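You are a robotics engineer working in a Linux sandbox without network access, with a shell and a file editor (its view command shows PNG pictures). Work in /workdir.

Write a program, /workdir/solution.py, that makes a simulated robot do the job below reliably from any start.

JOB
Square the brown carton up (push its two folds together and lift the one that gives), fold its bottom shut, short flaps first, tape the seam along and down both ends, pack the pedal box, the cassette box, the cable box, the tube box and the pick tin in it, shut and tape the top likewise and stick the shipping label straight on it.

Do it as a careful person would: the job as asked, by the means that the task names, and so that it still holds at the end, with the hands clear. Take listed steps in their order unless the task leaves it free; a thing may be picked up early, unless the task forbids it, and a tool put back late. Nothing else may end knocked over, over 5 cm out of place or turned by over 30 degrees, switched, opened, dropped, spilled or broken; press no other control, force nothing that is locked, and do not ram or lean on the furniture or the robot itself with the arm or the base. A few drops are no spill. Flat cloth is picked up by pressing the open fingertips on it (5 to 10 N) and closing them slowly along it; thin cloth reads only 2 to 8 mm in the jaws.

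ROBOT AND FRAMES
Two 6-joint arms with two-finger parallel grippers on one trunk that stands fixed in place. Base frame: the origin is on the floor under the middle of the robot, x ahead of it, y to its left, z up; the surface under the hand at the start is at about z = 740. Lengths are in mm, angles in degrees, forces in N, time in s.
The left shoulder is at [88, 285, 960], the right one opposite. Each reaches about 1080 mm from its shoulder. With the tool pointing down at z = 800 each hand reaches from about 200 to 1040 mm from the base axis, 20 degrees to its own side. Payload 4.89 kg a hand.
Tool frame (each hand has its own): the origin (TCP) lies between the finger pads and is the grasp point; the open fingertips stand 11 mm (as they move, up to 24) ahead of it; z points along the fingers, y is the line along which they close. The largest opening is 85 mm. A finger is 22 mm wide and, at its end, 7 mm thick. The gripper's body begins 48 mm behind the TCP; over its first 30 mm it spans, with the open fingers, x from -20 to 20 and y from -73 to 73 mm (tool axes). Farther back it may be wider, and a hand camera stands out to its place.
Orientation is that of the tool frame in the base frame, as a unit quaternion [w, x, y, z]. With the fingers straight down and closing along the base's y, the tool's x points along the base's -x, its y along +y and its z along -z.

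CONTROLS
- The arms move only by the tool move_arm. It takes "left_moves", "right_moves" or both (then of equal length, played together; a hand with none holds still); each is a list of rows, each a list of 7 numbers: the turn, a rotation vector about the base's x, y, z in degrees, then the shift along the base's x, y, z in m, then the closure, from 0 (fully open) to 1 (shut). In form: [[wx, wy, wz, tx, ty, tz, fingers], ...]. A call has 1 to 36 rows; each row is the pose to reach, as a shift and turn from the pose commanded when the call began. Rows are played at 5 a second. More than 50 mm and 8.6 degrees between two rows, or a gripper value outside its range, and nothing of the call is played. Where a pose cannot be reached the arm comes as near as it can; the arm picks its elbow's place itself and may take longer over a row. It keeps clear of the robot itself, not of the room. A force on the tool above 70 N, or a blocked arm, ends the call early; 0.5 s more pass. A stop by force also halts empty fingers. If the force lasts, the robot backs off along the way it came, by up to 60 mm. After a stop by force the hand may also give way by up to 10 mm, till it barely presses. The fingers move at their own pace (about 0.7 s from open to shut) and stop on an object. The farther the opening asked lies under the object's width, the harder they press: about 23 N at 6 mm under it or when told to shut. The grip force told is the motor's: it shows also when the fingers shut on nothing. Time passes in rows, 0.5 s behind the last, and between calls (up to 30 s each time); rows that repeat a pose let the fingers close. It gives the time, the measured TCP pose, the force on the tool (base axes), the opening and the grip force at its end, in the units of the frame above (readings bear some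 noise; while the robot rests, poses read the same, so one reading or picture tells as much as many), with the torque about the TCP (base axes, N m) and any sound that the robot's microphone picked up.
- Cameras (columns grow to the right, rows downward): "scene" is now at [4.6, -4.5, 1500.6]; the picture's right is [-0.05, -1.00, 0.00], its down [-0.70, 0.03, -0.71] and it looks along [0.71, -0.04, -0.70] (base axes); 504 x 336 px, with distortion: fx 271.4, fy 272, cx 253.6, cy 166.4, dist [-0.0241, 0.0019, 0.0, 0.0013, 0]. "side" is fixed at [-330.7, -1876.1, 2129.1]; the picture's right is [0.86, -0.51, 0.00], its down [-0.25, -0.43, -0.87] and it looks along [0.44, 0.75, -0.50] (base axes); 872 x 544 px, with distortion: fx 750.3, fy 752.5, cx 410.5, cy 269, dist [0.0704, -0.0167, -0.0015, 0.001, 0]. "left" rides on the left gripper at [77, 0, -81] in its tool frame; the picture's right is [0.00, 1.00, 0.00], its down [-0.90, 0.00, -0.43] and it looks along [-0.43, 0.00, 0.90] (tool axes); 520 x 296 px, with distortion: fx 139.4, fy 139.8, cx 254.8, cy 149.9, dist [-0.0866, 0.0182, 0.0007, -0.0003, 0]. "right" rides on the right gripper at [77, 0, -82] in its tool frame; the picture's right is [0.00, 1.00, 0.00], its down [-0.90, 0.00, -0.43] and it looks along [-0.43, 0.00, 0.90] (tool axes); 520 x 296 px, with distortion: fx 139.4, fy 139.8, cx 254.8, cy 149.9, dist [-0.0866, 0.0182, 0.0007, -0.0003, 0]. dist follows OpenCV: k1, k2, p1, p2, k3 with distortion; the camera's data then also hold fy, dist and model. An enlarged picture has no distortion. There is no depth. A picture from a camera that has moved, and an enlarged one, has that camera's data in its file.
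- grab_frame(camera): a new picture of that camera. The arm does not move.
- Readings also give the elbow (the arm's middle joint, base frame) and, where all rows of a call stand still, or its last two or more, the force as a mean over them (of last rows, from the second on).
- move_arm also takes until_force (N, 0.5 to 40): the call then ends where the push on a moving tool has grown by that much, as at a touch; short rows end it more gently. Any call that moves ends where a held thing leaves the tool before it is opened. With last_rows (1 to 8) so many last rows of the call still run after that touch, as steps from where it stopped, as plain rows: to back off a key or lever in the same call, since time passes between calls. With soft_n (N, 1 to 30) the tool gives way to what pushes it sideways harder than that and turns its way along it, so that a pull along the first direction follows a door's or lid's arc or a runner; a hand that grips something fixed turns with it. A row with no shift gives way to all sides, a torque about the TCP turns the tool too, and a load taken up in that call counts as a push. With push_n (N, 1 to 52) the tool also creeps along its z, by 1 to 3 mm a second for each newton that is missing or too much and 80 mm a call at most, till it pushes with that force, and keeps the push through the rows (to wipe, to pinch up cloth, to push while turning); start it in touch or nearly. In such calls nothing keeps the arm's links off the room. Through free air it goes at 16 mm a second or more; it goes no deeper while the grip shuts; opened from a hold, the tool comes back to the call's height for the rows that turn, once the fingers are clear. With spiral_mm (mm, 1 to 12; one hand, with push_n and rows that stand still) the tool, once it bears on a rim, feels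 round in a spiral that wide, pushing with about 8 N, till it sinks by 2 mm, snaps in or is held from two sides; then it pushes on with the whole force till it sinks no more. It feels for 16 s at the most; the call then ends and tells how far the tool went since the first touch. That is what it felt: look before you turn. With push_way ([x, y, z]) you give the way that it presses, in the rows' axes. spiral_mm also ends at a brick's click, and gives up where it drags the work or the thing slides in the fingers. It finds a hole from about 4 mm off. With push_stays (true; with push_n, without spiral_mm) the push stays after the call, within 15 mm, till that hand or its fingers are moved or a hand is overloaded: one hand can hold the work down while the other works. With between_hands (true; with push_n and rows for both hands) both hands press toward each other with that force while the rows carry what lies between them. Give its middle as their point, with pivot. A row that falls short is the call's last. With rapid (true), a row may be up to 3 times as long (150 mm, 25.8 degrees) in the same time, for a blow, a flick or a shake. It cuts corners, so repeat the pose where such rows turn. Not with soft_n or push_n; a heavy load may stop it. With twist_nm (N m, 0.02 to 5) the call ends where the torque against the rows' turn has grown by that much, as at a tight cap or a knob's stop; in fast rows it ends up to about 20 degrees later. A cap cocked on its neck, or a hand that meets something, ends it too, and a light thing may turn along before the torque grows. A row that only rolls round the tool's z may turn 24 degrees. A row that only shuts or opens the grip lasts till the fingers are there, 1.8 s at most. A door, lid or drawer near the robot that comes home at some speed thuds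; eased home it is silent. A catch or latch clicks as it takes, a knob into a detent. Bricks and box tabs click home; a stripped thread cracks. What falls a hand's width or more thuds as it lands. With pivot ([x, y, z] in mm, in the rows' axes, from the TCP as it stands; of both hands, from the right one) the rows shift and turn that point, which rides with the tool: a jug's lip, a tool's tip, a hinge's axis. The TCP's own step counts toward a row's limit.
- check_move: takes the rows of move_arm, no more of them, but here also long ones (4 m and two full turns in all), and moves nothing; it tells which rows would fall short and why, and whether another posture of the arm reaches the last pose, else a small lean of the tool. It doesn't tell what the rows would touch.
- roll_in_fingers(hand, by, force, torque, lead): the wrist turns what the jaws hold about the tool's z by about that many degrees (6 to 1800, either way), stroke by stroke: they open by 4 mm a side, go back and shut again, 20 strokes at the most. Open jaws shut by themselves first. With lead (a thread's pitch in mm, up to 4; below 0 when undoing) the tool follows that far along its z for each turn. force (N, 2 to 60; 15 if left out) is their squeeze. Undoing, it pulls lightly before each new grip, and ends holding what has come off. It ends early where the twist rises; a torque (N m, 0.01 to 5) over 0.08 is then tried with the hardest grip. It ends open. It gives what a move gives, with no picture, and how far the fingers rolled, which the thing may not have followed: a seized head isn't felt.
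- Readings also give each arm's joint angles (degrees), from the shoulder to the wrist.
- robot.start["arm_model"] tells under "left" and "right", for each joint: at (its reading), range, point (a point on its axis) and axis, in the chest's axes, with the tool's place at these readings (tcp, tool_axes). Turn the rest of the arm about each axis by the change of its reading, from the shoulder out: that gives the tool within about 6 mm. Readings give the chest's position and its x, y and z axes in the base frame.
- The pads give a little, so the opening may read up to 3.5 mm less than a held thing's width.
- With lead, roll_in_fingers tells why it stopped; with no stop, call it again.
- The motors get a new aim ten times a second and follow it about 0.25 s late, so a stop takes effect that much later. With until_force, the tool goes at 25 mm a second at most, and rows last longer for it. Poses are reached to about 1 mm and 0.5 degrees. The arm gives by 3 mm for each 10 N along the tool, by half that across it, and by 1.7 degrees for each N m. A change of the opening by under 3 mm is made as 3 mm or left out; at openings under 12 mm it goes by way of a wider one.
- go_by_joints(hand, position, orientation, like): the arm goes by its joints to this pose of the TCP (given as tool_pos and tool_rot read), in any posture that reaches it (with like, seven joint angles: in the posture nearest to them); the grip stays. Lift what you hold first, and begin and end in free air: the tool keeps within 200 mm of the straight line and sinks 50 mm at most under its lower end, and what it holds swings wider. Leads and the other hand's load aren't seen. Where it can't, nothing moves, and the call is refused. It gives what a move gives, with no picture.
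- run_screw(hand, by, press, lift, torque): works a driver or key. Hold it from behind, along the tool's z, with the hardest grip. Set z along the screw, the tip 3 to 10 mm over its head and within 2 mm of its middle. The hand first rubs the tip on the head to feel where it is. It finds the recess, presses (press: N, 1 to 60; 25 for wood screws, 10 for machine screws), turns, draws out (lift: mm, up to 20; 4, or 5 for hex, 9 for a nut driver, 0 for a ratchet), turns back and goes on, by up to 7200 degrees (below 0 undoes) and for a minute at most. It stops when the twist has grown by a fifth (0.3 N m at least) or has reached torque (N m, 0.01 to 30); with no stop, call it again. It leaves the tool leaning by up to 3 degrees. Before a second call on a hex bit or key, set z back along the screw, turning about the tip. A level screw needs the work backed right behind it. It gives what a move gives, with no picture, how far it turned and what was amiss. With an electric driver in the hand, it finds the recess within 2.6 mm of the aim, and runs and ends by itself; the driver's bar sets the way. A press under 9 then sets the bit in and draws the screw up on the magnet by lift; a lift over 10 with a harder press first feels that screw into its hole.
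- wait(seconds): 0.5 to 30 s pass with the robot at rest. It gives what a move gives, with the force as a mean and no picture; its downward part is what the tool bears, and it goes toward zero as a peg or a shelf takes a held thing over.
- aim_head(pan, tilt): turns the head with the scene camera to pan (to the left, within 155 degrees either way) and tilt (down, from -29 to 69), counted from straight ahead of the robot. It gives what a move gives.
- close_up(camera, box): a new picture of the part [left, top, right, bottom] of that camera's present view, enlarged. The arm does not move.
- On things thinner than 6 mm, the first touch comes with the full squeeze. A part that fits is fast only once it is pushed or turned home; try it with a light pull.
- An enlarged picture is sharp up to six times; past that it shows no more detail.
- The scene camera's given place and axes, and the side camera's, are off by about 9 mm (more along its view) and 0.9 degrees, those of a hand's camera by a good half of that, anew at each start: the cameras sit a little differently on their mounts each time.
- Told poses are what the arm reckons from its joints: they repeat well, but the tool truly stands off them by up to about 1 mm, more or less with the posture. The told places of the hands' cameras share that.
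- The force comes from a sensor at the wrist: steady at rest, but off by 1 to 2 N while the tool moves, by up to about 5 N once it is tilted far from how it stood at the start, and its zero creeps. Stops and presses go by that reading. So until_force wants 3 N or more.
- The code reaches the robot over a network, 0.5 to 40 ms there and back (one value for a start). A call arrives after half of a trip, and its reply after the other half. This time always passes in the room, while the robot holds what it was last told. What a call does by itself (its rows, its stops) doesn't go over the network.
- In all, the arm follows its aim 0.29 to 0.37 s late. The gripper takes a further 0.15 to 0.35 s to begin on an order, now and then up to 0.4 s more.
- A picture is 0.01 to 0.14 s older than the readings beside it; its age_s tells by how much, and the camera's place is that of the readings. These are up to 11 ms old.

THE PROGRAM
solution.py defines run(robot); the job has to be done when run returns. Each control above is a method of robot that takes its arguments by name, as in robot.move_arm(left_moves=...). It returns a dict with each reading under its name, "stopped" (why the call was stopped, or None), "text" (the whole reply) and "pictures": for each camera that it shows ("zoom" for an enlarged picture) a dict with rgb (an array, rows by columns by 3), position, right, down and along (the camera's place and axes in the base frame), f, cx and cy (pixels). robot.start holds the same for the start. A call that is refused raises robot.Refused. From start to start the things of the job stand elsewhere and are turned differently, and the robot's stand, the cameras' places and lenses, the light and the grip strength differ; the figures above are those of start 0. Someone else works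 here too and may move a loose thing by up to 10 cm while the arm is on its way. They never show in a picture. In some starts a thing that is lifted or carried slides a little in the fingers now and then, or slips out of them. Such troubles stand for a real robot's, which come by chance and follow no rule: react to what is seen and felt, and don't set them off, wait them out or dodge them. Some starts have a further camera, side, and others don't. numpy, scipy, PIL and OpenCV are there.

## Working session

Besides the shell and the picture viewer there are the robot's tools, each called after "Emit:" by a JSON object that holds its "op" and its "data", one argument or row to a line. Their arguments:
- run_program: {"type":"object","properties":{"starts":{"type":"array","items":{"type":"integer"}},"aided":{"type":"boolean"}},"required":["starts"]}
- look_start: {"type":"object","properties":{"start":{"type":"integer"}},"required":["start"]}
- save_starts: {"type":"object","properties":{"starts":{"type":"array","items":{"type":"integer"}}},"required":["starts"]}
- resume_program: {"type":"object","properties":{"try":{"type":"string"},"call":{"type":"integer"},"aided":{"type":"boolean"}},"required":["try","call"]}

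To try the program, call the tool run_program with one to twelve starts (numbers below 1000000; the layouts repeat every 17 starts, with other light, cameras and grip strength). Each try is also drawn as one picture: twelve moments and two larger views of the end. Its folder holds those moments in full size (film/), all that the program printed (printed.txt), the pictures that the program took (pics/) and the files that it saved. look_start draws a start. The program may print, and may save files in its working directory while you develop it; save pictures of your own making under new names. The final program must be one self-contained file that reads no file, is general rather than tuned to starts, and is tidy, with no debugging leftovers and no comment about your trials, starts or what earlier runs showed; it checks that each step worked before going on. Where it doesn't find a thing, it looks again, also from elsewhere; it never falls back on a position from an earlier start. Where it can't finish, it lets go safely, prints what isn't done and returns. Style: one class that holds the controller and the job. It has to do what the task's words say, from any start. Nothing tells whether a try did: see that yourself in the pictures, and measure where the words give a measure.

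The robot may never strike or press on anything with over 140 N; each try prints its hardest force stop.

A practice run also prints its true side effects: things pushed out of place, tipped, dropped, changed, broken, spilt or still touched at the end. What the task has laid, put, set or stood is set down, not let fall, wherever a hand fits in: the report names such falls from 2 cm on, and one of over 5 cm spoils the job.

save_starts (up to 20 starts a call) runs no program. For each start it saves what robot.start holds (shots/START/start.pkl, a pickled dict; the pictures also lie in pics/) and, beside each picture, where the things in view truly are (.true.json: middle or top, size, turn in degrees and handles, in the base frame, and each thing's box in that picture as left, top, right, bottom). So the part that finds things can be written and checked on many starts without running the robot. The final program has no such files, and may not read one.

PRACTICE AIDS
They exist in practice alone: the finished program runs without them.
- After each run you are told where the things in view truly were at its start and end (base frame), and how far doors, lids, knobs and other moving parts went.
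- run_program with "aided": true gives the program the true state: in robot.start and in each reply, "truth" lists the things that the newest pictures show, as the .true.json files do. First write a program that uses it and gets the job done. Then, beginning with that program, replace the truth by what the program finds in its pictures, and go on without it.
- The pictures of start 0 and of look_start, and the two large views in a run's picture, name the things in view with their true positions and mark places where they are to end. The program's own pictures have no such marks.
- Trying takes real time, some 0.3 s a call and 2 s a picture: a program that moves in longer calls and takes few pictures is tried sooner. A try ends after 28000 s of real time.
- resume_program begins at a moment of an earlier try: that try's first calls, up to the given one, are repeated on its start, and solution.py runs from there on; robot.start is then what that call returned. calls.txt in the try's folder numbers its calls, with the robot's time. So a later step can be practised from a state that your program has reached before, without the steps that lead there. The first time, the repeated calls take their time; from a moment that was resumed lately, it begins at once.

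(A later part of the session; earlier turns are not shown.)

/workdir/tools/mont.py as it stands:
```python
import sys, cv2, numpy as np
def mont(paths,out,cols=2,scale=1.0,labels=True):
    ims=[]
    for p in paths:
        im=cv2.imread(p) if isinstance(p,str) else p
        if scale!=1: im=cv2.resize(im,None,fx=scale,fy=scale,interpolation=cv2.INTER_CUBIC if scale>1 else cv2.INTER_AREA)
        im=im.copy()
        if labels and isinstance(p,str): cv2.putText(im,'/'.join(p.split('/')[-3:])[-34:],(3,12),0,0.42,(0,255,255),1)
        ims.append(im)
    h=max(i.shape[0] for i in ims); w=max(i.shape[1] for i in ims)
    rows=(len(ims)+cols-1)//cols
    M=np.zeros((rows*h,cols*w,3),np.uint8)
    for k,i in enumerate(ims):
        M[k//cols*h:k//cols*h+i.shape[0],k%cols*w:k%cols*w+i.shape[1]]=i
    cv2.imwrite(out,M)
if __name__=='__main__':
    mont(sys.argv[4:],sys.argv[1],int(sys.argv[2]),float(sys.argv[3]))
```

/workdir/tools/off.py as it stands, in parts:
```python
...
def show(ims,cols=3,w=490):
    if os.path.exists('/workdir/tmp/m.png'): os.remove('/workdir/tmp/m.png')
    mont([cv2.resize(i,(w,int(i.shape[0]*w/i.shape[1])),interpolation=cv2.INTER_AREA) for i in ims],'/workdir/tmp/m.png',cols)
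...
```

View /workdir/tmp/m.png

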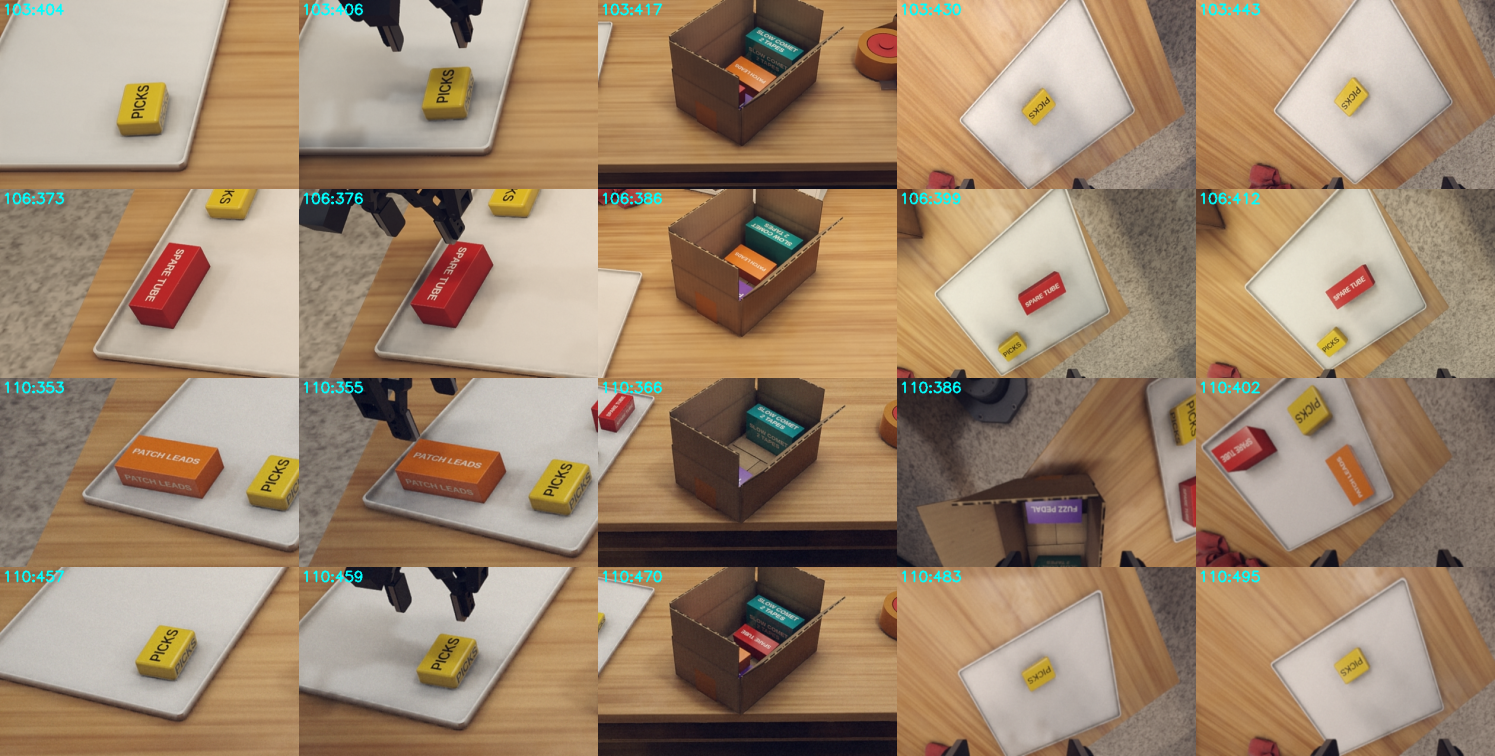

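Emit:
{"op": "run_program", "data": {
  "starts": [112,113,114,115,116,117,118,119,120,121]
}}

```text
start 112: the program ran to its end; ended at 1012 s after 650 calls; force stops 0; side effects: none; picture: runs/109_start112/film.png
truly, at the start (base frame, mm): pedal box middle [840.0, 415.0, 764.0], turned -89.0 degrees; brown carton inside top [676.0, 97.0, 818.0], turned -70.0 degrees; cassette box middle [750.0, 418.0, 780.0], turned -94.0 degrees; cable box middle [656.0, 432.0, 759.0], turned -88.0 degrees; tube box middle [806.0, 304.0, 762.0], turned -4.0 degrees; pick tin middle [667.0, 316.0, 755.0], turned 2.0 degrees; shipping label middle [764.0, -434.0, 815.0], turned -76.0 degrees; brown carton back bottom flap middle [685.0, -59.0, 751.0], turned to 0.0 degrees (shut 90.0, open 0.0); white order tray middle [744.0, 378.0, 746.0], turned -92.0 degrees; brown carton right bottom flap middle [701.0, -90.0, 744.0], turned to -0.0 degrees (shut 90.0, open 0.0); red tape gun middle [754.0, -241.0, 769.0], turned 1.0 degrees; brown carton back wall middle [769.0, -29.0, 751.0], turned to 178.0 degrees (shut 90.0, open 0.0); brown carton front bottom flap middle [635.0, 82.0, 742.0], turned to 0.0 degrees (shut 90.0, open 0.0); brown carton left bottom flap middle [626.0, 117.0, 748.0], turned to 0.0 degrees (shut 90.0, open 0.0); brown carton left wall middle [706.0, 146.0, 748.0], turned to 2.0 degrees (shut 90.0, open 0.0); brown carton left top flap middle [786.0, 174.0, 748.0], turned to 0.0 degrees (shut 90.0, open 0.0)
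truly, at the end (base frame, mm): brown carton middle [752.0, 58.0, 792.0], turned -41.0 degrees; pedal box middle [662.0, 42.0, 767.0], turned 50.0 degrees; brown carton inside top [702.0, 0.0, 748.0], turned -41.0 degrees; cassette box middle [750.0, -25.0, 765.0], turned 50.0 degrees; cable box middle [755.0, -35.0, 798.0], turned 49.0 degrees; tube box middle [654.0, 50.0, 805.0], turned 50.0 degrees; pick tin middle [755.0, -34.0, 824.0], turned 50.0 degrees; shipping label middle [673.0, -20.0, 845.0], turned 50.0 degrees; label feeder middle [762.0, -434.0, 777.0], turned -76.0 degrees; white order tray middle [744.0, 378.0, 746.0], turned -92.0 degrees
truly, parts that move: brown carton back bottom flap turns from 90 (shut) to 0 (open) degrees: 0 at the start, 0 to 90.3 on the way, 90 at the end; brown carton right bottom flap turns from 90 (shut) to 0 (open) degrees: -0 at the start, -0.1 to 98.7 on the way, 89.7 at the end; brown carton back wall turns from 90 (shut) to 0 (open) degrees: 178 at the start, 87.6 to 178 on the way, 91.3 at the end; brown carton front bottom flap turns from 90 (shut) to 0 (open) degrees: 0 at the start, -1.3 to 90.3 on the way, 90 at the end; brown carton left bottom flap turns from 90 (shut) to 0 (open) degrees: 0 at the start, 0 to 98.7 on the way, 89.7 at the end; brown carton left wall turns from 90 (shut) to 0 (open) degrees: 2 at the start, 2 to 92.4 on the way, 88.7 at the end; brown carton left top flap turns from 90 (shut) to 0 (open) degrees: 0 at the start, 0 to 97.4 on the way, 89.9 at the end; brown carton back top flap turns from 90 (shut) to 0 (open) degrees: 0 at the start, -38.4 to 90.3 on the way, 90.2 at the end
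Trying again: the tape gun slipped out of the fingers.
Trying again: the cassette box slipped out of the fingers.
The carton is packed, taped and labelled.

start 113: the program ran to its end; ended at 1088 s after 645 calls; force stops 0; side effects: none; picture: runs/109_start113/film.png
truly, at the start (base frame, mm): brown carton middle [759.0, -5.0, 742.0], turned -62.0 degrees; pedal box middle [713.0, 258.0, 764.0], turned 94.0 degrees; brown carton inside top [720.0, -25.0, 818.0], turned -62.0 degrees; cassette box middle [803.0, 259.0, 780.0], turned 89.0 degrees; cable box middle [898.0, 250.0, 759.0], turned 95.0 degrees; tube box middle [742.0, 370.0, 762.0], turned 179.0 degrees; pick tin middle [882.0, 364.0, 755.0], turned -175.0 degrees; shipping label middle [916.0, -549.0, 815.0], turned -75.0 degrees; white order tray middle [808.0, 299.0, 746.0], turned 91.0 degrees; brown carton back bottom flap middle [751.0, -179.0, 751.0], turned to 0.0 degrees (shut 90.0, open 0.0); brown carton front bottom flap middle [681.0, -46.0, 742.0], turned to 0.0 degrees (shut 90.0, open 0.0); brown carton left bottom flap middle [668.0, -13.0, 748.0], turned to 0.0 degrees (shut 90.0, open 0.0); brown carton right bottom flap middle [771.0, -208.0, 744.0], turned to -0.0 degrees (shut 90.0, open 0.0); brown carton back wall middle [830.0, -137.0, 751.0], turned to 178.0 degrees (shut 90.0, open 0.0); brown carton left wall middle [743.0, 27.0, 748.0], turned to 2.0 degrees (shut 90.0, open 0.0); brown carton right wall middle [846.0, -168.0, 744.0], turned to 2.0 degrees (shut 90.0, open 0.0)
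truly, at the end (base frame, mm): brown carton middle [768.0, 57.0, 792.0], turned -42.0 degrees; pedal box middle [677.0, 42.0, 767.0], turned -132.0 degrees; brown carton inside top [717.0, 0.0, 748.0], turned -42.0 degrees; cassette box middle [784.0, -53.0, 783.0], turned 48.0 degrees; cable box middle [744.0, -10.0, 761.0], turned -131.0 degrees; tube box middle [675.0, 45.0, 805.0], turned -132.0 degrees; pick tin middle [742.0, -14.0, 787.0], turned -131.0 degrees; shipping label middle [689.0, -24.0, 845.0], turned 48.0 degrees; red tape gun middle [792.0, -369.0, 769.0], turned 3.0 degrees; label feeder middle [915.0, -549.0, 777.0], turned -75.0 degrees
truly, parts that move: brown carton back bottom flap turns from 90 (shut) to 0 (open) degrees: 0 at the start, 0 to 90.3 on the way, 90 at the end; brown carton front bottom flap turns from 90 (shut) to 0 (open) degrees: 0 at the start, -0.2 to 90.3 on the way, 90 at the end; brown carton left bottom flap turns from 90 (shut) to 0 (open) degrees: 0 at the start, 0 to 98.3 on the way, 89.7 at the end; brown carton right bottom flap turns from 90 (shut) to 0 (open) degrees: -0 at the start, -0 to 98.8 on the way, 89.7 at the end; brown carton back wall turns from 90 (shut) to 0 (open) degrees: 178 at the start, 86.8 to 178 on the way, 92.3 at the end; brown carton left wall turns from 90 (shut) to 0 (open) degrees: 2 at the start, 2 to 93.2 on the way, 87.7 at the end; brown carton right wall turns from 90 (shut) to 0 (open) degrees: 2 at the start, 2 to 93.2 on the way, 87.7 at the end; brown carton left top flap turns from 90 (shut) to 0 (open) degrees: 0 at the start, 0 to 98.1 on the way, 89.9 at the end
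Trying again: the tape gun has slid in the fingers.
Trying again: the tape gun slipped out of the fingers.
The carton is packed, taped and labelled.

start 114: the program ran to its end; ended at 858 s after 514 calls; force stops 0; side effects: none; picture: runs/109_start114/film.png
truly, at the start (base frame, mm): pedal box middle [871.0, 372.0, 764.0], turned -87.0 degrees; brown carton inside top [720.0, 40.0, 818.0], turned -68.0 degrees; cassette box middle [781.0, 372.0, 780.0], turned -92.0 degrees; cable box middle [686.0, 381.0, 759.0], turned -86.0 degrees; tube box middle [842.0, 260.0, 762.0], turned -2.0 degrees; pick tin middle [702.0, 266.0, 755.0], turned 4.0 degrees; shipping label middle [812.0, -489.0, 815.0], turned -110.0 degrees; white order tray middle [776.0, 332.0, 746.0], turned -90.0 degrees; brown carton back bottom flap middle [734.0, -116.0, 751.0], turned to 0.0 degrees (shut 90.0, open 0.0); red tape gun middle [767.0, -276.0, 769.0], turned 6.0 degrees; brown carton front bottom flap middle [679.0, 24.0, 742.0], turned to 0.0 degrees (shut 90.0, open 0.0); brown carton left bottom flap middle [670.0, 58.0, 748.0], turned to 0.0 degrees (shut 90.0, open 0.0); brown carton left wall middle [749.0, 89.0, 748.0], turned to 2.0 degrees (shut 90.0, open 0.0); brown carton back wall middle [817.0, -83.0, 751.0], turned to 178.0 degrees (shut 90.0, open 0.0); brown carton left top flap middle [828.0, 120.0, 748.0], turned to 0.0 degrees (shut 90.0, open 0.0)
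truly, at the end (base frame, mm): brown carton middle [771.0, 46.0, 792.0], turned -41.0 degrees; pedal box middle [678.0, 33.0, 767.0], turned 49.0 degrees; brown carton inside top [720.0, -11.0, 748.0], turned -41.0 degrees; cassette box middle [787.0, -62.0, 783.0], turned -131.0 degrees; cable box middle [743.0, -25.0, 761.0], turned 50.0 degrees; tube box middle [679.0, 34.0, 805.0], turned 49.0 degrees; pick tin middle [745.0, -22.0, 787.0], turned 50.0 degrees; shipping label middle [691.0, -34.0, 845.0], turned 49.0 degrees; label feeder middle [809.0, -488.0, 777.0], turned -110.0 degrees; white order tray middle [776.0, 332.0, 746.0], turned -90.0 degrees
truly, parts that move: brown carton back bottom flap turns from 90 (shut) to 0 (open) degrees: 0 at the start, 0 to 90.3 on the way, 90 at the end; brown carton front bottom flap turns from 90 (shut) to 0 (open) degrees: 0 at the start, -1.4 to 90.3 on the way, 90 at the end; brown carton left bottom flap turns from 90 (shut) to 0 (open) degrees: 0 at the start, 0 to 100.6 on the way, 89.7 at the end; brown carton left wall turns from 90 (shut) to 0 (open) degrees: 2 at the start, 2 to 91.3 on the way, 87.5 at the end; brown carton back wall turns from 90 (shut) to 0 (open) degrees: 178 at the start, 88.7 to 178 on the way, 92.5 at the end; brown carton left top flap turns from 90 (shut) to 0 (open) degrees: 0 at the start, 0 to 99.1 on the way, 89.9 at the end; brown carton front top flap turns from 90 (shut) to 0 (open) degrees: 0 at the start, 0 to 90.3 on the way, 90.2 at the end; brown carton right bottom flap turns from 90 (shut) to 0 (open) degrees: -0 at the start, -0.1 to 97.9 on the way, 89.7 at the end
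The carton is packed, taped and labelled.

start 115: the program ran to its end; ended at 150 s after 162 calls; force stops 0; side effects: none; picture: runs/109_start115/film.png
truly, at the start (base frame, mm): pedal box middle [737.0, 405.0, 764.0], turned 8.0 degrees; brown carton inside top [745.0, -40.0, 818.0], turned -90.0 degrees; cassette box middle [745.0, 315.0, 780.0], turned 3.0 degrees; cable box middle [743.0, 220.0, 759.0], turned 9.0 degrees; tube box middle [851.0, 385.0, 762.0], turned 93.0 degrees; pick tin middle [856.0, 245.0, 755.0], turned 99.0 degrees; shipping label middle [857.0, -545.0, 815.0], turned -90.0 degrees; white order tray middle [785.0, 314.0, 746.0], turned 5.0 degrees; brown carton back bottom flap middle [701.0, -190.0, 751.0], turned to 0.0 degrees (shut 90.0, open 0.0); brown carton front bottom flap middle [701.0, -40.0, 742.0], turned to 0.0 degrees (shut 90.0, open 0.0); brown carton left bottom flap middle [705.0, -5.0, 748.0], turned to 0.0 degrees (shut 90.0, open 0.0); brown carton back wall middle [790.0, -190.0, 751.0], turned to 178.0 degrees (shut 90.0, open 0.0); brown carton left wall middle [790.0, -5.0, 748.0], turned to 2.0 degrees (shut 90.0, open 0.0); brown carton back top flap middle [879.0, -190.0, 751.0], turned to 0.0 degrees (shut 90.0, open 0.0); brown carton front top flap middle [879.0, -40.0, 742.0], turned to 0.0 degrees (shut 90.0, open 0.0); brown carton left top flap middle [875.0, -5.0, 748.0], turned to 0.0 degrees (shut 90.0, open 0.0)
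truly, at the end (base frame, mm): brown carton middle [627.0, 41.0, 747.0], turned -69.0 degrees; pedal box middle [737.0, 424.0, 764.0], turned 4.0 degrees; brown carton inside top [585.0, 22.0, 823.0], turned -69.0 degrees; cassette box middle [739.0, 334.0, 780.0], turned 0.0 degrees; cable box middle [732.0, 239.0, 759.0], turned 5.0 degrees; tube box middle [850.0, 397.0, 762.0], turned 89.0 degrees; pick tin middle [846.0, 257.0, 755.0], turned 95.0 degrees; shipping label middle [857.0, -545.0, 815.0], turned -90.0 degrees; label feeder middle [860.0, -545.0, 777.0], turned -90.0 degrees; red tape gun middle [809.0, -395.0, 769.0], turned 0.0 degrees; white order tray middle [779.0, 330.0, 746.0], turned 1.0 degrees
truly, parts that move: brown carton back bottom flap turns from 90 (shut) to 0 (open) degrees: 0 at the start, -0.4 to 0.3 on the way, 0.2 at the end; brown carton front bottom flap turns from 90 (shut) to 0 (open) degrees: 0 at the start, 0 to 4.9 on the way, 0.9 at the end; brown carton left bottom flap turns from 90 (shut) to 0 (open) degrees: 0 at the start, 0 to 0.9 on the way, 0.9 at the end; brown carton back wall turns from 90 (shut) to 0 (open) degrees: 178 at the start, 89.7 to 178 on the way, 153.8 at the end; brown carton left wall turns from 90 (shut) to 0 (open) degrees: 2 at the start, 2 to 90.3 on the way, 26.2 at the end; brown carton back top flap turns from 90 (shut) to 0 (open) degrees: 0 at the start, 0 to 26.3 on the way, 6.4 at the end; brown carton front top flap turns from 90 (shut) to 0 (open) degrees: 0 at the start, 0 to 7.1 on the way, 0.3 at the end; brown carton left top flap turns from 90 (shut) to 0 (open) degrees: 0 at the start, -6.1 to 0.5 on the way, 0.3 at the end
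Trying again: something was moved while the cameras were compared.
Giving up: the carton is not between the hands. Not done: square the carton up; fold the bottom shut; tape the bottom; turn the carton upright; pack the five things; fold the top shut; tape the top; stick the label on.

start 116: the program ran to its end; ended at 903 s after 569 calls; force stops 0; side effects: none; picture: runs/109_start116/film.png
truly, at the start (base frame, mm): brown carton middle [774.0, 104.0, 742.0], turned 81.0 degrees; pedal box middle [793.0, 567.0, 764.0], turned -84.0 degrees; brown carton inside top [818.0, 97.0, 818.0], turned 81.0 degrees; cassette box middle [703.0, 563.0, 780.0], turned -89.0 degrees; cable box middle [608.0, 568.0, 759.0], turned -83.0 degrees; tube box middle [769.0, 454.0, 762.0], turned 1.0 degrees; pick tin middle [628.0, 454.0, 755.0], turned 7.0 degrees; shipping label middle [747.0, -445.0, 815.0], turned -78.0 degrees; white order tray middle [700.0, 523.0, 746.0], turned -87.0 degrees; brown carton back top flap middle [709.0, 266.0, 751.0], turned to 0.0 degrees (shut 90.0, open 0.0); brown carton back wall middle [797.0, 252.0, 751.0], turned to 178.0 degrees (shut 90.0, open 0.0); red tape gun middle [721.0, -242.0, 769.0], turned 2.0 degrees; brown carton left top flap middle [684.0, 82.0, 748.0], turned to 0.0 degrees (shut 90.0, open 0.0); brown carton back bottom flap middle [885.0, 238.0, 751.0], turned to 0.0 degrees (shut 90.0, open 0.0); brown carton front top flap middle [686.0, 117.0, 742.0], turned to 0.0 degrees (shut 90.0, open 0.0); brown carton left wall middle [768.0, 69.0, 748.0], turned to 2.0 degrees (shut 90.0, open 0.0)
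truly, at the end (base frame, mm): brown carton middle [749.0, 59.0, 792.0], turned -42.0 degrees; pedal box middle [656.0, 44.0, 767.0], turned 49.0 degrees; brown carton inside top [698.0, 2.0, 748.0], turned -42.0 degrees; cassette box middle [764.0, -49.0, 783.0], turned -132.0 degrees; cable box middle [723.0, -9.0, 761.0], turned 49.0 degrees; tube box middle [650.0, 49.0, 805.0], turned 49.0 degrees; pick tin middle [722.0, -12.0, 787.0], turned 50.0 degrees; shipping label middle [670.0, -22.0, 845.0], turned 48.0 degrees; white order tray middle [700.0, 523.0, 746.0], turned -87.0 degrees; label feeder middle [746.0, -444.0, 777.0], turned -78.0 degrees
truly, parts that move: brown carton back top flap turns from 90 (shut) to 0 (open) degrees: 0 at the start, -38.6 to 90.3 on the way, 90.2 at the end; brown carton back wall turns from 90 (shut) to 0 (open) degrees: 178 at the start, 88 to 178 on the way, 92.5 at the end; brown carton left top flap turns from 90 (shut) to 0 (open) degrees: 0 at the start, 0 to 97.7 on the way, 89.9 at the end; brown carton back bottom flap turns from 90 (shut) to 0 (open) degrees: 0 at the start, 0 to 90.3 on the way, 90 at the end; brown carton front top flap turns from 90 (shut) to 0 (open) degrees: 0 at the start, 0 to 90.3 on the way, 90.2 at the end; brown carton left wall turns from 90 (shut) to 0 (open) degrees: 2 at the start, 2 to 92 on the way, 87.5 at the end; brown carton right top flap turns from 90 (shut) to 0 (open) degrees: -0 at the start, -0.1 to 97.7 on the way, 89.9 at the end; brown carton right wall turns from 90 (shut) to 0 (open) degrees: 2 at the start, 2 to 92 on the way, 87.5 at the end
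Trying again: the cassette box slipped out of the fingers.
The carton is packed, taped and labelled.

start 117: the program ran to its end; ended at 872 s after 519 calls; force stops 0; side effects: none; picture: runs/109_start117/film.png
truly, at the start (base frame, mm): pedal box middle [911.0, 396.0, 764.0], turned -84.0 degrees; brown carton inside top [732.0, 54.0, 818.0], turned -78.0 degrees; cassette box middle [822.0, 391.0, 780.0], turned -89.0 degrees; cable box middle [726.0, 395.0, 759.0], turned -83.0 degrees; tube box middle [888.0, 283.0, 762.0], turned 1.0 degrees; pick tin middle [748.0, 281.0, 755.0], turned 7.0 degrees; shipping label middle [790.0, -488.0, 815.0], turned -85.0 degrees; brown carton back bottom flap middle [720.0, -102.0, 751.0], turned to 0.0 degrees (shut 90.0, open 0.0); brown carton right bottom flap middle [731.0, -135.0, 744.0], turned to -0.0 degrees (shut 90.0, open 0.0); red tape gun middle [787.0, -268.0, 769.0], turned -6.0 degrees; brown carton front bottom flap middle [689.0, 45.0, 742.0], turned to 0.0 degrees (shut 90.0, open 0.0); brown carton back wall middle [806.0, -83.0, 751.0], turned to 178.0 degrees (shut 90.0, open 0.0); brown carton left bottom flap middle [685.0, 80.0, 748.0], turned to 0.0 degrees (shut 90.0, open 0.0); white order tray middle [819.0, 351.0, 746.0], turned -87.0 degrees
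truly, at the end (base frame, mm): brown carton middle [769.0, 39.0, 792.0], turned -42.0 degrees; pedal box middle [677.0, 25.0, 767.0], turned 49.0 degrees; brown carton inside top [717.0, -18.0, 748.0], turned -42.0 degrees; cassette box middle [784.0, -69.0, 783.0], turned 48.0 degrees; cable box middle [683.0, 29.0, 802.0], turned -132.0 degrees; tube box middle [744.0, -33.0, 764.0], turned 50.0 degrees; pick tin middle [740.0, -30.0, 792.0], turned 49.0 degrees; shipping label middle [690.0, -41.0, 845.0], turned 47.0 degrees; label feeder middle [791.0, -489.0, 777.0], turned -86.0 degrees; white order tray middle [818.0, 351.0, 746.0], turned -87.0 degrees
truly, parts that move: brown carton back bottom flap turns from 90 (shut) to 0 (open) degrees: 0 at the start, 0 to 90.3 on the way, 90 at the end; brown carton right bottom flap turns from 90 (shut) to 0 (open) degrees: -0 at the start, -0 to 98.2 on the way, 89.7 at the end; brown carton front bottom flap turns from 90 (shut) to 0 (open) degrees: 0 at the start, 0 to 90.3 on the way, 90 at the end; brown carton back wall turns from 90 (shut) to 0 (open) degrees: 178 at the start, 84.8 to 178 on the way, 92.4 at the end; brown carton left bottom flap turns from 90 (shut) to 0 (open) degrees: 0 at the start, 0 to 100 on the way, 89.7 at the end; brown carton left wall turns from 90 (shut) to 0 (open) degrees: 2 at the start, 2 to 95.2 on the way, 87.6 at the end; brown carton left top flap turns from 90 (shut) to 0 (open) degrees: 0 at the start, 0 to 99.5 on the way, 89.8 at the end; brown carton front top flap turns from 90 (shut) to 0 (open) degrees: 0 at the start, -0.1 to 90.3 on the way, 90.2 at the end
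Trying again: the fingers do not get round the cable box.
The carton is packed, taped and labelled.

start 118: the program ran to its end; ended at 758 s after 471 calls; force stops 0; side effects: none; picture: runs/109_start118/film.png
truly, at the start (base frame, mm): pedal box middle [912.0, 374.0, 764.0], turned -106.0 degrees; brown carton inside top [723.0, 18.0, 818.0], turned -54.0 degrees; cassette box middle [827.0, 403.0, 780.0], turned -111.0 degrees; cable box middle [740.0, 444.0, 759.0], turned -105.0 degrees; tube box middle [847.0, 278.0, 762.0], turned -21.0 degrees; pick tin middle [717.0, 330.0, 755.0], turned -15.0 degrees; shipping label middle [881.0, -488.0, 815.0], turned -85.0 degrees; brown carton back bottom flap middle [776.0, -129.0, 751.0], turned to 0.0 degrees (shut 90.0, open 0.0); brown carton front bottom flap middle [687.0, -8.0, 742.0], turned to 0.0 degrees (shut 90.0, open 0.0); brown carton left bottom flap middle [669.0, 22.0, 748.0], turned to 0.0 degrees (shut 90.0, open 0.0); brown carton right bottom flap middle [800.0, -155.0, 744.0], turned to -0.0 degrees (shut 90.0, open 0.0); white order tray middle [809.0, 367.0, 746.0], turned -109.0 degrees; red tape gun middle [802.0, -316.0, 769.0], turned -9.0 degrees; brown carton back wall middle [848.0, -76.0, 751.0], turned to 178.0 degrees (shut 90.0, open 0.0); brown carton left wall middle [738.0, 73.0, 748.0], turned to 2.0 degrees (shut 90.0, open 0.0); brown carton right wall middle [869.0, -104.0, 744.0], turned to 2.0 degrees (shut 90.0, open 0.0)
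truly, at the end (base frame, mm): brown carton middle [769.0, 44.0, 792.0], turned -42.0 degrees; pedal box middle [679.0, 32.0, 767.0], turned -132.0 degrees; brown carton inside top [718.0, -13.0, 748.0], turned -42.0 degrees; cassette box middle [786.0, -64.0, 783.0], turned -132.0 degrees; cable box middle [748.0, -21.0, 761.0], turned -132.0 degrees; tube box middle [678.0, 33.0, 805.0], turned 48.0 degrees; pick tin middle [748.0, -27.0, 787.0], turned 49.0 degrees; shipping label middle [690.0, -36.0, 845.0], turned 47.0 degrees; label feeder middle [881.0, -489.0, 777.0], turned -86.0 degrees; white order tray middle [809.0, 367.0, 746.0], turned -109.0 degrees
truly, parts that move: brown carton back bottom flap turns from 90 (shut) to 0 (open) degrees: 0 at the start, 0 to 90.3 on the way, 90 at the end; brown carton front bottom flap turns from 90 (shut) to 0 (open) degrees: 0 at the start, -1.3 to 90.3 on the way, 90 at the end; brown carton left bottom flap turns from 90 (shut) to 0 (open) degrees: 0 at the start, 0 to 99.8 on the way, 89.7 at the end; brown carton right bottom flap turns from 90 (shut) to 0 (open) degrees: -0 at the start, -0.1 to 98.3 on the way, 89.7 at the end; brown carton back wall turns from 90 (shut) to 0 (open) degrees: 178 at the start, 87.5 to 178 on the way, 92.5 at the end; brown carton left wall turns from 90 (shut) to 0 (open) degrees: 2 at the start, 2 to 92.5 on the way, 87.5 at the end; brown carton right wall turns from 90 (shut) to 0 (open) degrees: 2 at the start, 2 to 92.5 on the way, 87.5 at the end; brown carton left top flap turns from 90 (shut) to 0 (open) degrees: 0 at the start, 0 to 97.7 on the way, 89.9 at the end
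The carton is packed, taped and labelled.

start 119: the program ran to its end; ended at 757 s after 466 calls; force stops 0; side effects: none; picture: runs/109_start119/film.png
truly, at the start (base frame, mm): brown carton middle [763.0, 57.0, 742.0], turned -93.0 degrees; pedal box middle [830.0, 388.0, 764.0], turned -84.0 degrees; brown carton inside top [718.0, 59.0, 818.0], turned -93.0 degrees; cassette box middle [740.0, 383.0, 780.0], turned -89.0 degrees; cable box middle [645.0, 387.0, 759.0], turned -83.0 degrees; tube box middle [807.0, 275.0, 762.0], turned 1.0 degrees; pick tin middle [667.0, 273.0, 755.0], turned 7.0 degrees; shipping label middle [735.0, -451.0, 815.0], turned -74.0 degrees; brown carton back bottom flap middle [667.0, -89.0, 751.0], turned to 0.0 degrees (shut 90.0, open 0.0); brown carton right bottom flap middle [670.0, -124.0, 744.0], turned to -0.0 degrees (shut 90.0, open 0.0); brown carton back wall middle [756.0, -93.0, 751.0], turned to 178.0 degrees (shut 90.0, open 0.0); white order tray middle [738.0, 343.0, 746.0], turned -87.0 degrees; brown carton left bottom flap middle [680.0, 96.0, 748.0], turned to 0.0 degrees (shut 90.0, open 0.0); brown carton front bottom flap middle [674.0, 61.0, 742.0], turned to 0.0 degrees (shut 90.0, open 0.0); red tape gun middle [756.0, -267.0, 769.0], turned -5.0 degrees; brown carton back top flap middle [845.0, -97.0, 751.0], turned to 0.0 degrees (shut 90.0, open 0.0)
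truly, at the end (base frame, mm): brown carton middle [756.0, 42.0, 792.0], turned -42.0 degrees; pedal box middle [664.0, 27.0, 767.0], turned 50.0 degrees; brown carton inside top [704.0, -15.0, 748.0], turned -42.0 degrees; cassette box middle [769.0, -67.0, 783.0], turned 48.0 degrees; cable box middle [730.0, -24.0, 761.0], turned 50.0 degrees; tube box middle [661.0, 31.0, 805.0], turned 48.0 degrees; pick tin middle [729.0, -28.0, 787.0], turned 49.0 degrees; shipping label middle [676.0, -41.0, 845.0], turned 50.0 degrees; label feeder middle [724.0, -455.0, 777.0], turned -73.0 degrees; white order tray middle [738.0, 343.0, 746.0], turned -87.0 degrees
truly, parts that move: brown carton back bottom flap turns from 90 (shut) to 0 (open) degrees: 0 at the start, 0 to 90.3 on the way, 90 at the end; brown carton right bottom flap turns from 90 (shut) to 0 (open) degrees: -0 at the start, -0 to 96.9 on the way, 89.7 at the end; brown carton back wall turns from 90 (shut) to 0 (open) degrees: 178 at the start, 87.9 to 178 on the way, 92 at the end; brown carton left bottom flap turns from 90 (shut) to 0 (open) degrees: 0 at the start, 0 to 98.8 on the way, 89.7 at the end; brown carton front bottom flap turns from 90 (shut) to 0 (open) degrees: 0 at the start, 0 to 90.3 on the way, 90 at the end; brown carton back top flap turns from 90 (shut) to 0 (open) degrees: 0 at the start, -38.2 to 90.3 on the way, 90.2 at the end; brown carton left wall turns from 90 (shut) to 0 (open) degrees: 2 at the start, 2 to 92.1 on the way, 88 at the end; brown carton left top flap turns from 90 (shut) to 0 (open) degrees: 0 at the start, 0 to 98.9 on the way, 89.9 at the end
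The carton is packed, taped and labelled.

start 120: the program ran to its end; ended at 824 s after 500 calls; force stops 0; side effects: none; picture: runs/109_start120/film.png
truly, at the start (base frame, mm): brown carton middle [791.0, 60.0, 742.0], turned -48.0 degrees; pedal box middle [873.0, 433.0, 764.0], turned -88.0 degrees; brown carton inside top [758.0, 30.0, 818.0], turned -48.0 degrees; cassette box middle [783.0, 434.0, 780.0], turned -93.0 degrees; cable box middle [688.0, 445.0, 759.0], turned -87.0 degrees; tube box middle [842.0, 322.0, 762.0], turned -3.0 degrees; pick tin middle [702.0, 330.0, 755.0], turned 3.0 degrees; shipping label middle [843.0, -477.0, 815.0], turned -79.0 degrees; white order tray middle [778.0, 394.0, 746.0], turned -91.0 degrees; brown carton left bottom flap middle [704.0, 29.0, 748.0], turned to 0.0 degrees (shut 90.0, open 0.0); brown carton front bottom flap middle [725.0, 1.0, 742.0], turned to 0.0 degrees (shut 90.0, open 0.0); brown carton left top flap middle [831.0, 143.0, 748.0], turned to 0.0 degrees (shut 90.0, open 0.0); brown carton back bottom flap middle [825.0, -111.0, 751.0], turned to 0.0 degrees (shut 90.0, open 0.0); brown carton left wall middle [768.0, 86.0, 748.0], turned to 2.0 degrees (shut 90.0, open 0.0); red tape gun middle [754.0, -297.0, 769.0], turned 0.0 degrees; brown carton front top flap middle [857.0, 119.0, 742.0], turned to 0.0 degrees (shut 90.0, open 0.0)
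truly, at the end (base frame, mm): brown carton middle [755.0, 46.0, 792.0], turned -41.0 degrees; pedal box middle [664.0, 30.0, 767.0], turned 49.0 degrees; brown carton inside top [705.0, -12.0, 748.0], turned -41.0 degrees; cassette box middle [770.0, -61.0, 783.0], turned -132.0 degrees; cable box middle [731.0, -20.0, 761.0], turned 50.0 degrees; tube box middle [659.0, 34.0, 805.0], turned 49.0 degrees; pick tin middle [729.0, -23.0, 787.0], turned 49.0 degrees; shipping label middle [675.0, -34.0, 845.0], turned 49.0 degrees; label feeder middle [839.0, -477.0, 777.0], turned -79.0 degrees; white order tray middle [778.0, 394.0, 746.0], turned -91.0 degrees; red tape gun middle [753.0, -296.0, 769.0], turned 0.0 degrees
truly, parts that move: brown carton left bottom flap turns from 90 (shut) to 0 (open) degrees: 0 at the start, 0 to 98.6 on the way, 89.7 at the end; brown carton front bottom flap turns from 90 (shut) to 0 (open) degrees: 0 at the start, -1.2 to 90.3 on the way, 90 at the end; brown carton left top flap turns from 90 (shut) to 0 (open) degrees: 0 at the start, 0 to 97.9 on the way, 89.9 at the end; brown carton back bottom flap turns from 90 (shut) to 0 (open) degrees: 0 at the start, 0 to 90.3 on the way, 90 at the end; brown carton left wall turns from 90 (shut) to 0 (open) degrees: 2 at the start, 2 to 91.3 on the way, 88.2 at the end; brown carton front top flap turns from 90 (shut) to 0 (open) degrees: 0 at the start, -0.3 to 90.3 on the way, 90.2 at the end; brown carton right bottom flap turns from 90 (shut) to 0 (open) degrees: -0 at the start, -0 to 98.3 on the way, 89.7 at the end; brown carton back wall turns from 90 (shut) to 0 (open) degrees: 178 at the start, 88.7 to 178 on the way, 91.8 at the end
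The carton is packed, taped and labelled.

start 121: the program ran to its end; ended at 763 s after 461 calls; force stops 0; side effects: none; picture: runs/109_start121/film.png
truly, at the start (base frame, mm): brown carton middle [759.0, 91.0, 742.0], turned -72.0 degrees; pedal box middle [907.0, 403.0, 764.0], turned -99.0 degrees; brown carton inside top [716.0, 77.0, 818.0], turned -72.0 degrees; cassette box middle [819.0, 421.0, 780.0], turned -104.0 degrees; cable box middle [728.0, 450.0, 759.0], turned -98.0 degrees; tube box middle [855.0, 299.0, 762.0], turned -14.0 degrees; pick tin middle [719.0, 335.0, 755.0], turned -8.0 degrees; shipping label middle [805.0, -429.0, 815.0], turned -99.0 degrees; brown carton back bottom flap middle [722.0, -79.0, 751.0], turned to 0.0 degrees (shut 90.0, open 0.0); brown carton front bottom flap middle [674.0, 63.0, 742.0], turned to 0.0 degrees (shut 90.0, open 0.0); brown carton left bottom flap middle [667.0, 98.0, 748.0], turned to 0.0 degrees (shut 90.0, open 0.0); red tape gun middle [786.0, -229.0, 769.0], turned -11.0 degrees; white order tray middle [806.0, 383.0, 746.0], turned -102.0 degrees; brown carton back wall middle [806.0, -51.0, 751.0], turned to 178.0 degrees (shut 90.0, open 0.0)
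truly, at the end (base frame, mm): brown carton middle [769.0, 56.0, 792.0], turned -43.0 degrees; pedal box middle [679.0, 45.0, 767.0], turned -132.0 degrees; brown carton inside top [716.0, -1.0, 748.0], turned -43.0 degrees; cassette box middle [784.0, -52.0, 783.0], turned -132.0 degrees; cable box middle [744.0, -7.0, 761.0], turned -132.0 degrees; tube box middle [676.0, 51.0, 805.0], turned 47.0 degrees; pick tin middle [744.0, -10.0, 787.0], turned 48.0 degrees; shipping label middle [687.0, -22.0, 845.0], turned 47.0 degrees; label feeder middle [793.0, -426.0, 777.0], turned -98.0 degrees; white order tray middle [806.0, 383.0, 746.0], turned -102.0 degrees
truly, parts that move: brown carton back bottom flap turns from 90 (shut) to 0 (open) degrees: 0 at the start, 0 to 90.3 on the way, 90 at the end; brown carton front bottom flap turns from 90 (shut) to 0 (open) degrees: 0 at the start, -1.2 to 90.3 on the way, 90 at the end; brown carton left bottom flap turns from 90 (shut) to 0 (open) degrees: 0 at the start, 0 to 98.5 on the way, 89.7 at the end; brown carton back wall turns from 90 (shut) to 0 (open) degrees: 178 at the start, 88.2 to 178 on the way, 92.5 at the end; brown carton left top flap turns from 90 (shut) to 0 (open) degrees: 0 at the start, 0 to 98.5 on the way, 89.9 at the end; brown carton left wall turns from 90 (shut) to 0 (open) degrees: 2 at the start, 2 to 91.8 on the way, 87.5 at the end; brown carton front top flap turns from 90 (shut) to 0 (open) degrees: 0 at the start, -0.1 to 90.3 on the way, 90.2 at the end; brown carton right bottom flap turns from 90 (shut) to 0 (open) degrees: -0 at the start, -0 to 98.2 on the way, 89.7 at the end
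The carton is packed, taped and labelled.
```

```bash
cd /workdir; sed -n 1330,1470p solution.py; ls runs/109_start115/pics/*.png | sed 's/.*\///; s/.png//' | tr '\n' ' '; tail -62 runs/109_start115/calls.txt | tr '\n' ';'; ls runs/109_start115/film
```

```text
        way = [touching(middle + high, Y, between(first, upright, share).R) for share in np.linspace(0, 1, 13)]
        way += [touching(middle + high + (corner - high) * share, Y, rot(Y, LOW_PITCH * share) @ upright.R)
                for share in np.linspace(0, 1, 9)[1:]]
        way += [touching(middle + corner * (1 - share), Y, rot(Y, LOW_PITCH) @ upright.R, OPEN * share)
                for share in np.linspace(0, 1, 7)[1:]]
        self.go(RIGHT, *way, frame=flat, step=8, turn=8.5)
        self.carry(gap=110)

    def open_carton(self, firmness):
        """From the flat carton to a square one that lies on its side between the hands."""
        goal, spare, crowding = self.plan_squaring()
        if spare(goal) < 8 and not self.gun_home:
            self.turn_gun(lambda place: shifted(place, -Y * 28))
            goal, spare, crowding = self.plan_squaring()
        self.plan_standing()
        self.slide_flat_carton(goal, spare, crowding)
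        flat = self.approach(FLAT, lambda place: self.move(frame=place, **{
            hand: [on_fold(hand, BESIDE_FOLD, z) for z in (150, 60, 60)] for hand in SIDE}), LEFT, RIGHT)
        if distance(flat, goal) > 20:
            raise RuntimeError("the flat carton has been moved")
        self.push_folds(flat, next(firmness))
        self.take_by_end_walls(flat)
        lying = shifted(flat, Z * LYING)
        size = (2 * FLAT_HALF_WIDTH, 2 * HALF_LENGTH, 2 * HALF_WIDTH)
        found = spot_box(self.look(SCENE, lying.p, 560), lying, size, 12, 3)
        if found.fit < 0.35 or self.squeeze() < 2:
            self.carry(gap=170, step=8)
            raise RuntimeError("the carton did not open")

    def overfold(self, angle):
        """Shear the held carton past square, so that its creases spring back to square."""
        shears = np.linspace(0, angle, 9)
        self.move(step=12, **{hand: [self.off(hand, vec(sin(shear) * across, (cos(shear) - 1) * 110 * SIDE[hand], 0))
                                     for shear in (*shears[1:], *shears[-2::-1])]
                              for hand, across in ((LEFT, 70), (RIGHT, -150))})

    def square_up(self):
        """From the flat carton to a square one that stands bottom up."""
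        self.attempt(self.open_carton, iter((0, 2, 3, 1)), tries=4)
        self.tip_over(157)
        self.overfold(52)
        self.set_down(BOTTOM_UP)
        self.level, self.height = BOTTOM_UP, BOTTOM_UP + HINGE + 2
        self.bring_to_work()

    # ------------------------------------------------------------- the carton between the hands

    def carry(self, step=20, **changes):
        """Move the hands as one pair on the carton's end walls."""
        start, self.hold = self.hold, self.hold._replace(**changes)
        turn = abs(self.hold.yaw - start.yaw) + abs(self.hold.pitch - start.pitch)
        holds = [Hold(*hold) for hold in np.linspace(start, self.hold, int(turn / 7.5) + 2)[1:]]
        self.move(**{hand: [holding(hand, hold) for hold in holds] for hand in SIDE}, step=step)

    def squeeze(self):
        """The force with which the hands press the carton between them."""
        return (self.force(LEFT) - self.force(RIGHT)) @ rot(Z, self.hold.yaw) @ Y / 2

    def flank(self, pitch):
        """Bring the hands beside the standing carton's end walls."""
        def beside(place, up):
            return Hold(*place.p[:2], place.yaw, self.level + up, pitch, 140)

        self.find(CARTON)
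        place = self.approach(CARTON, lambda seen: self.move(
            **{hand: [holding(hand, beside(seen, 130))] for hand in SIDE}), LEFT, RIGHT)
        self.hold = beside(place, 130)
        self.carry(level=self.level, step=40)

    def seize(self, pitch):
        """With the hands beside the end walls: pitch them and take hold."""
        self.carry(pitch=pitch)
        idle = self.squeeze()
        self.carry(gap=110)
        if self.squeeze() - idle < 3:
            raise RuntimeError("the carton is not between the hands")

    def set_down(self, level):
        self.carry(level=level + 8)
        self.carry(level=level, step=4)
        self.carry(gap=128, step=6)

    def tip_over(self, level):
        """Turn the held carton by a quarter in the air, its near side upward."""
        self.carry(level=level)
        self.carry(x=self.turning_spot[0], y=self.turning_spot[1], yaw=0, pitch=LOW_PITCH + 90)

    def bring_to_work(self):
        """With the hands beside the standing carton: set it on the work spot."""
        level = self.hold.level
        self.seize(-10)
        self.carry(level=level + 6)
        self.carry(x=self.work_spot.p[0], y=self.work_spot.p[1], yaw=self.work_spot.yaw)
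        self.set_down(level)
        self.carry(level=level + 50, gap=145)
        self.places[CARTON], self.hold = self.work_spot, None
        self.park(LEFT, RIGHT)
        self.find(CARTON)

    def on_work_spot(self, place):
        return distance(place, self.work_spot) < 24 and abs(place.yaw - self.work_spot.yaw) < 8

    def centre_carton(self):
        """Find the standing carton, and fetch it back if it has been moved off the work spot."""
        if not self.on_work_spot(self.find(CARTON)):
            self.flank(-10)
            self.bring_to_work()

    def approach_carton(self, hover, *hands):
        self.centre_carton()
        place = self.approach(CARTON, hover, *hands)
        if not self.on_work_spot(place):
            raise RuntimeError("the carton has been moved")
        return place

    def turn_upright(self):
        """Two quarter turns, from bottom up to bottom down."""
        def take_hold():
            self.flank(LOW_PITCH)
            self.seize(LOW_PITCH)

        self.attempt(take_hold)
        self.tip_over(157)
        self.set_down(LYING)
        self.seize(LOW_PITCH)
        self.tip_over(110)
        self.set_down(UPRIGHT + 2)
        self.level, self.height = UPRIGHT, UPRIGHT + HINGE + 2
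        self.bring_to_work()

    # ---------------------------------------------------------------------------------- the flaps

    def fold_short_flaps(self):
        """Crease both short flaps, then hold them shut: the right hand lies across one, the left presses the other."""
        hinge = self.level + HINGE

        def creasing(hand, angle, back=0.0, up=0.0):
            side, lean = SIDE[hand], 40 if hand == LEFT else np.interp(angle, (0, 60), (0, 10))
            return rolling_on_flap(vec(0, (110 + back) * side, hinge + up), Y * side, angle, 54,
                                   rot(X, -lean * side) @ down(-90 * side), 40, angle / 45)

000_left 000_right 000_scene 000_side 005_scene 006_zoom 007_zoom 008_zoom 009_zoom 010_zoom 011_zoom 012_zoom 013_zoom 014_zoom 015_zoom 016_zoom 017_zoom 018_zoom 019_zoom 020_zoom 021_zoom 022_zoom 023_zoom 024_zoom 025_zoom 026_zoom 027_zoom 028_zoom 029_zoom 034_left 035_zoom 036_left 037_zoom 038_zoom 039_zoom 040_zoom 041_zoom 042_zoom 043_zoom 045_left 046_zoom 047_right 048_zoom 051_left 052_zoom 053_right 054_zoom 056_left 057_zoom 058_right 059_zoom 063_zoom 064_zoom 065_zoom 066_zoom 067_zoom 068_zoom 080_zoom 081_zoom 082_zoom 083_zoom 084_zoom 085_zoom 086_zoom 087_zoom 088_zoom 089_zoom 091_left 092_zoom 093_right 094_zoom 097_left 098_zoom 099_right 100_zoom 102_left 103_zoom 104_right 105_zoom 109_zoom 110_zoom 111_zoom 112_zoom 113_zoom 114_zoom 115_zoom 116_zoom 117_zoom 118_zoom 119_zoom 127_scene 128_zoom 129_zoom 130_zoom 131_zoom 132_zoom 133_zoom 134_zoom 137_zoom 149_zoom 151_zoom 163_zoom 101 51.0 s close_up;102 51.0 s close_up;103 51.1 s close_up;104 51.2 s close_up;105 51.4 s close_up;106 51.5 s close_up;107 53.4 s close_up;108 53.6 s close_up;109 53.9 s close_up;110 53.9 s close_up;111 53.9 s close_up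;112 58.2 s move_arm;113 61.6 s move_arm;114 62.6 s move_arm;115 63.6 s move_arm;116 67.8 s move_arm;117 67.8 s grab_frame;118 67.9 s close_up;119 67.9 s close_up;120 68.0 s close_up;121 68.4 s close_up;122 68.5 s close_up;123 68.5 s close_up;124 68.6 s close_up;125 73.2 s move_arm;126 73.2 s close_up;127 74.8 s move_arm;128 75.8 s move_arm;129 76.9 s move_arm;130 77.9 s move_arm;131 78.9 s move_arm;132 79.9 s move_arm;133 82.3 s move_arm;134 83.3 s move_arm;135 87.3 s move_arm;136 87.4 s close_up;137 91.0 s move_arm;138 91.0 s close_up;139 93.9 s move_arm;140 95.1 s move_arm;141 102.0 s move_arm;142 103.2 s move_arm;143 108.1 s move_arm;144 114.5 s move_arm;145 115.3 s move_arm;146 115.3 s close_up;147 116.8 s move_arm;148 120.1 s move_arm;149 127.1 s move_arm;150 128.3 s move_arm;151 129.3 s move_arm;152 130.6 s move_arm;153 132.6 s move_arm;154 133.4 s move_arm;155 135.4 s move_arm;156 137.0 s move_arm;157 138.4 s move_arm;158 139.4 s move_arm;159 143.3 s move_arm;160 144.7 s move_arm;161 145.7 s move_arm;162 149.5 s move_arm;00_0s.png
01_6s.png
02_18s.png
03_31s.png
04_43s.png
05_58s.png
06_73s.png
07_87s.png
08_102s.png
09_114s.png
10_135s.png
11_150s.png
```

View /workdir/runs/109_start115/film.png

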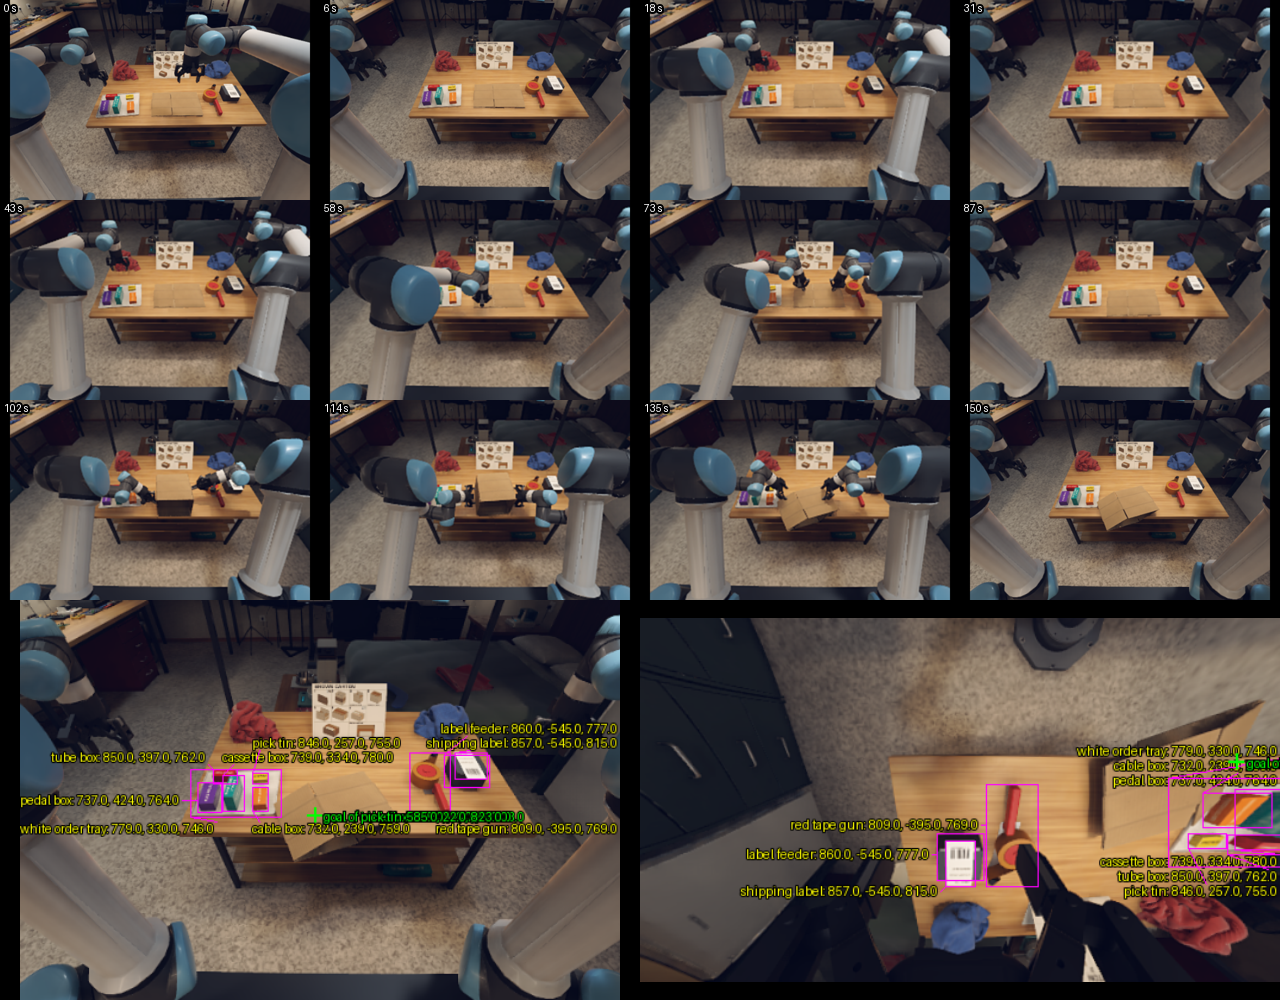

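```bash
cd /workdir && python3 - <<'E'
import sys; sys.path.insert(0,'tools')
from off import *
ims=[]
for n in (137,149,151,163):
    im=cv2.imread(glob.glob(f'runs/109_start115/pics/{n:03d}_*.png')[0]); im=cv2.resize(im,(504,336)); cv2.putText(im,f'115:{n}',(4,24),0,.8,(255,255,0),2); ims.append(im)
for f in ('09_114s','10_135s'):
    im=cv2.imread(f'runs/109_start115/film/{f}.png'); h,w=im.shape[:2]; print(h,w); im=cv2.resize(im[int(h*.25):int(h*.75),int(w*.25):int(w*.75)],(504,336),interpolation=cv2.INTER_CUBIC); ims.append(im)
show(ims,3,498)
E
ls -d runs/*_start{13,30,47,64,81,98} 2>/dev/null; sed -n 100,135p runs/109_start115/calls.txt | wc -l; grep -n "close_up" runs/109_start115/calls.txt | tail -3
```

```text
400 640
400 640
runs/072_start47
runs/095_start64
runs/096_start64
runs/099_start81
runs/105_start98
36
136:136 87.4 s close_up
138:138 91.0 s close_up
146:146 115.3 s close_up
```

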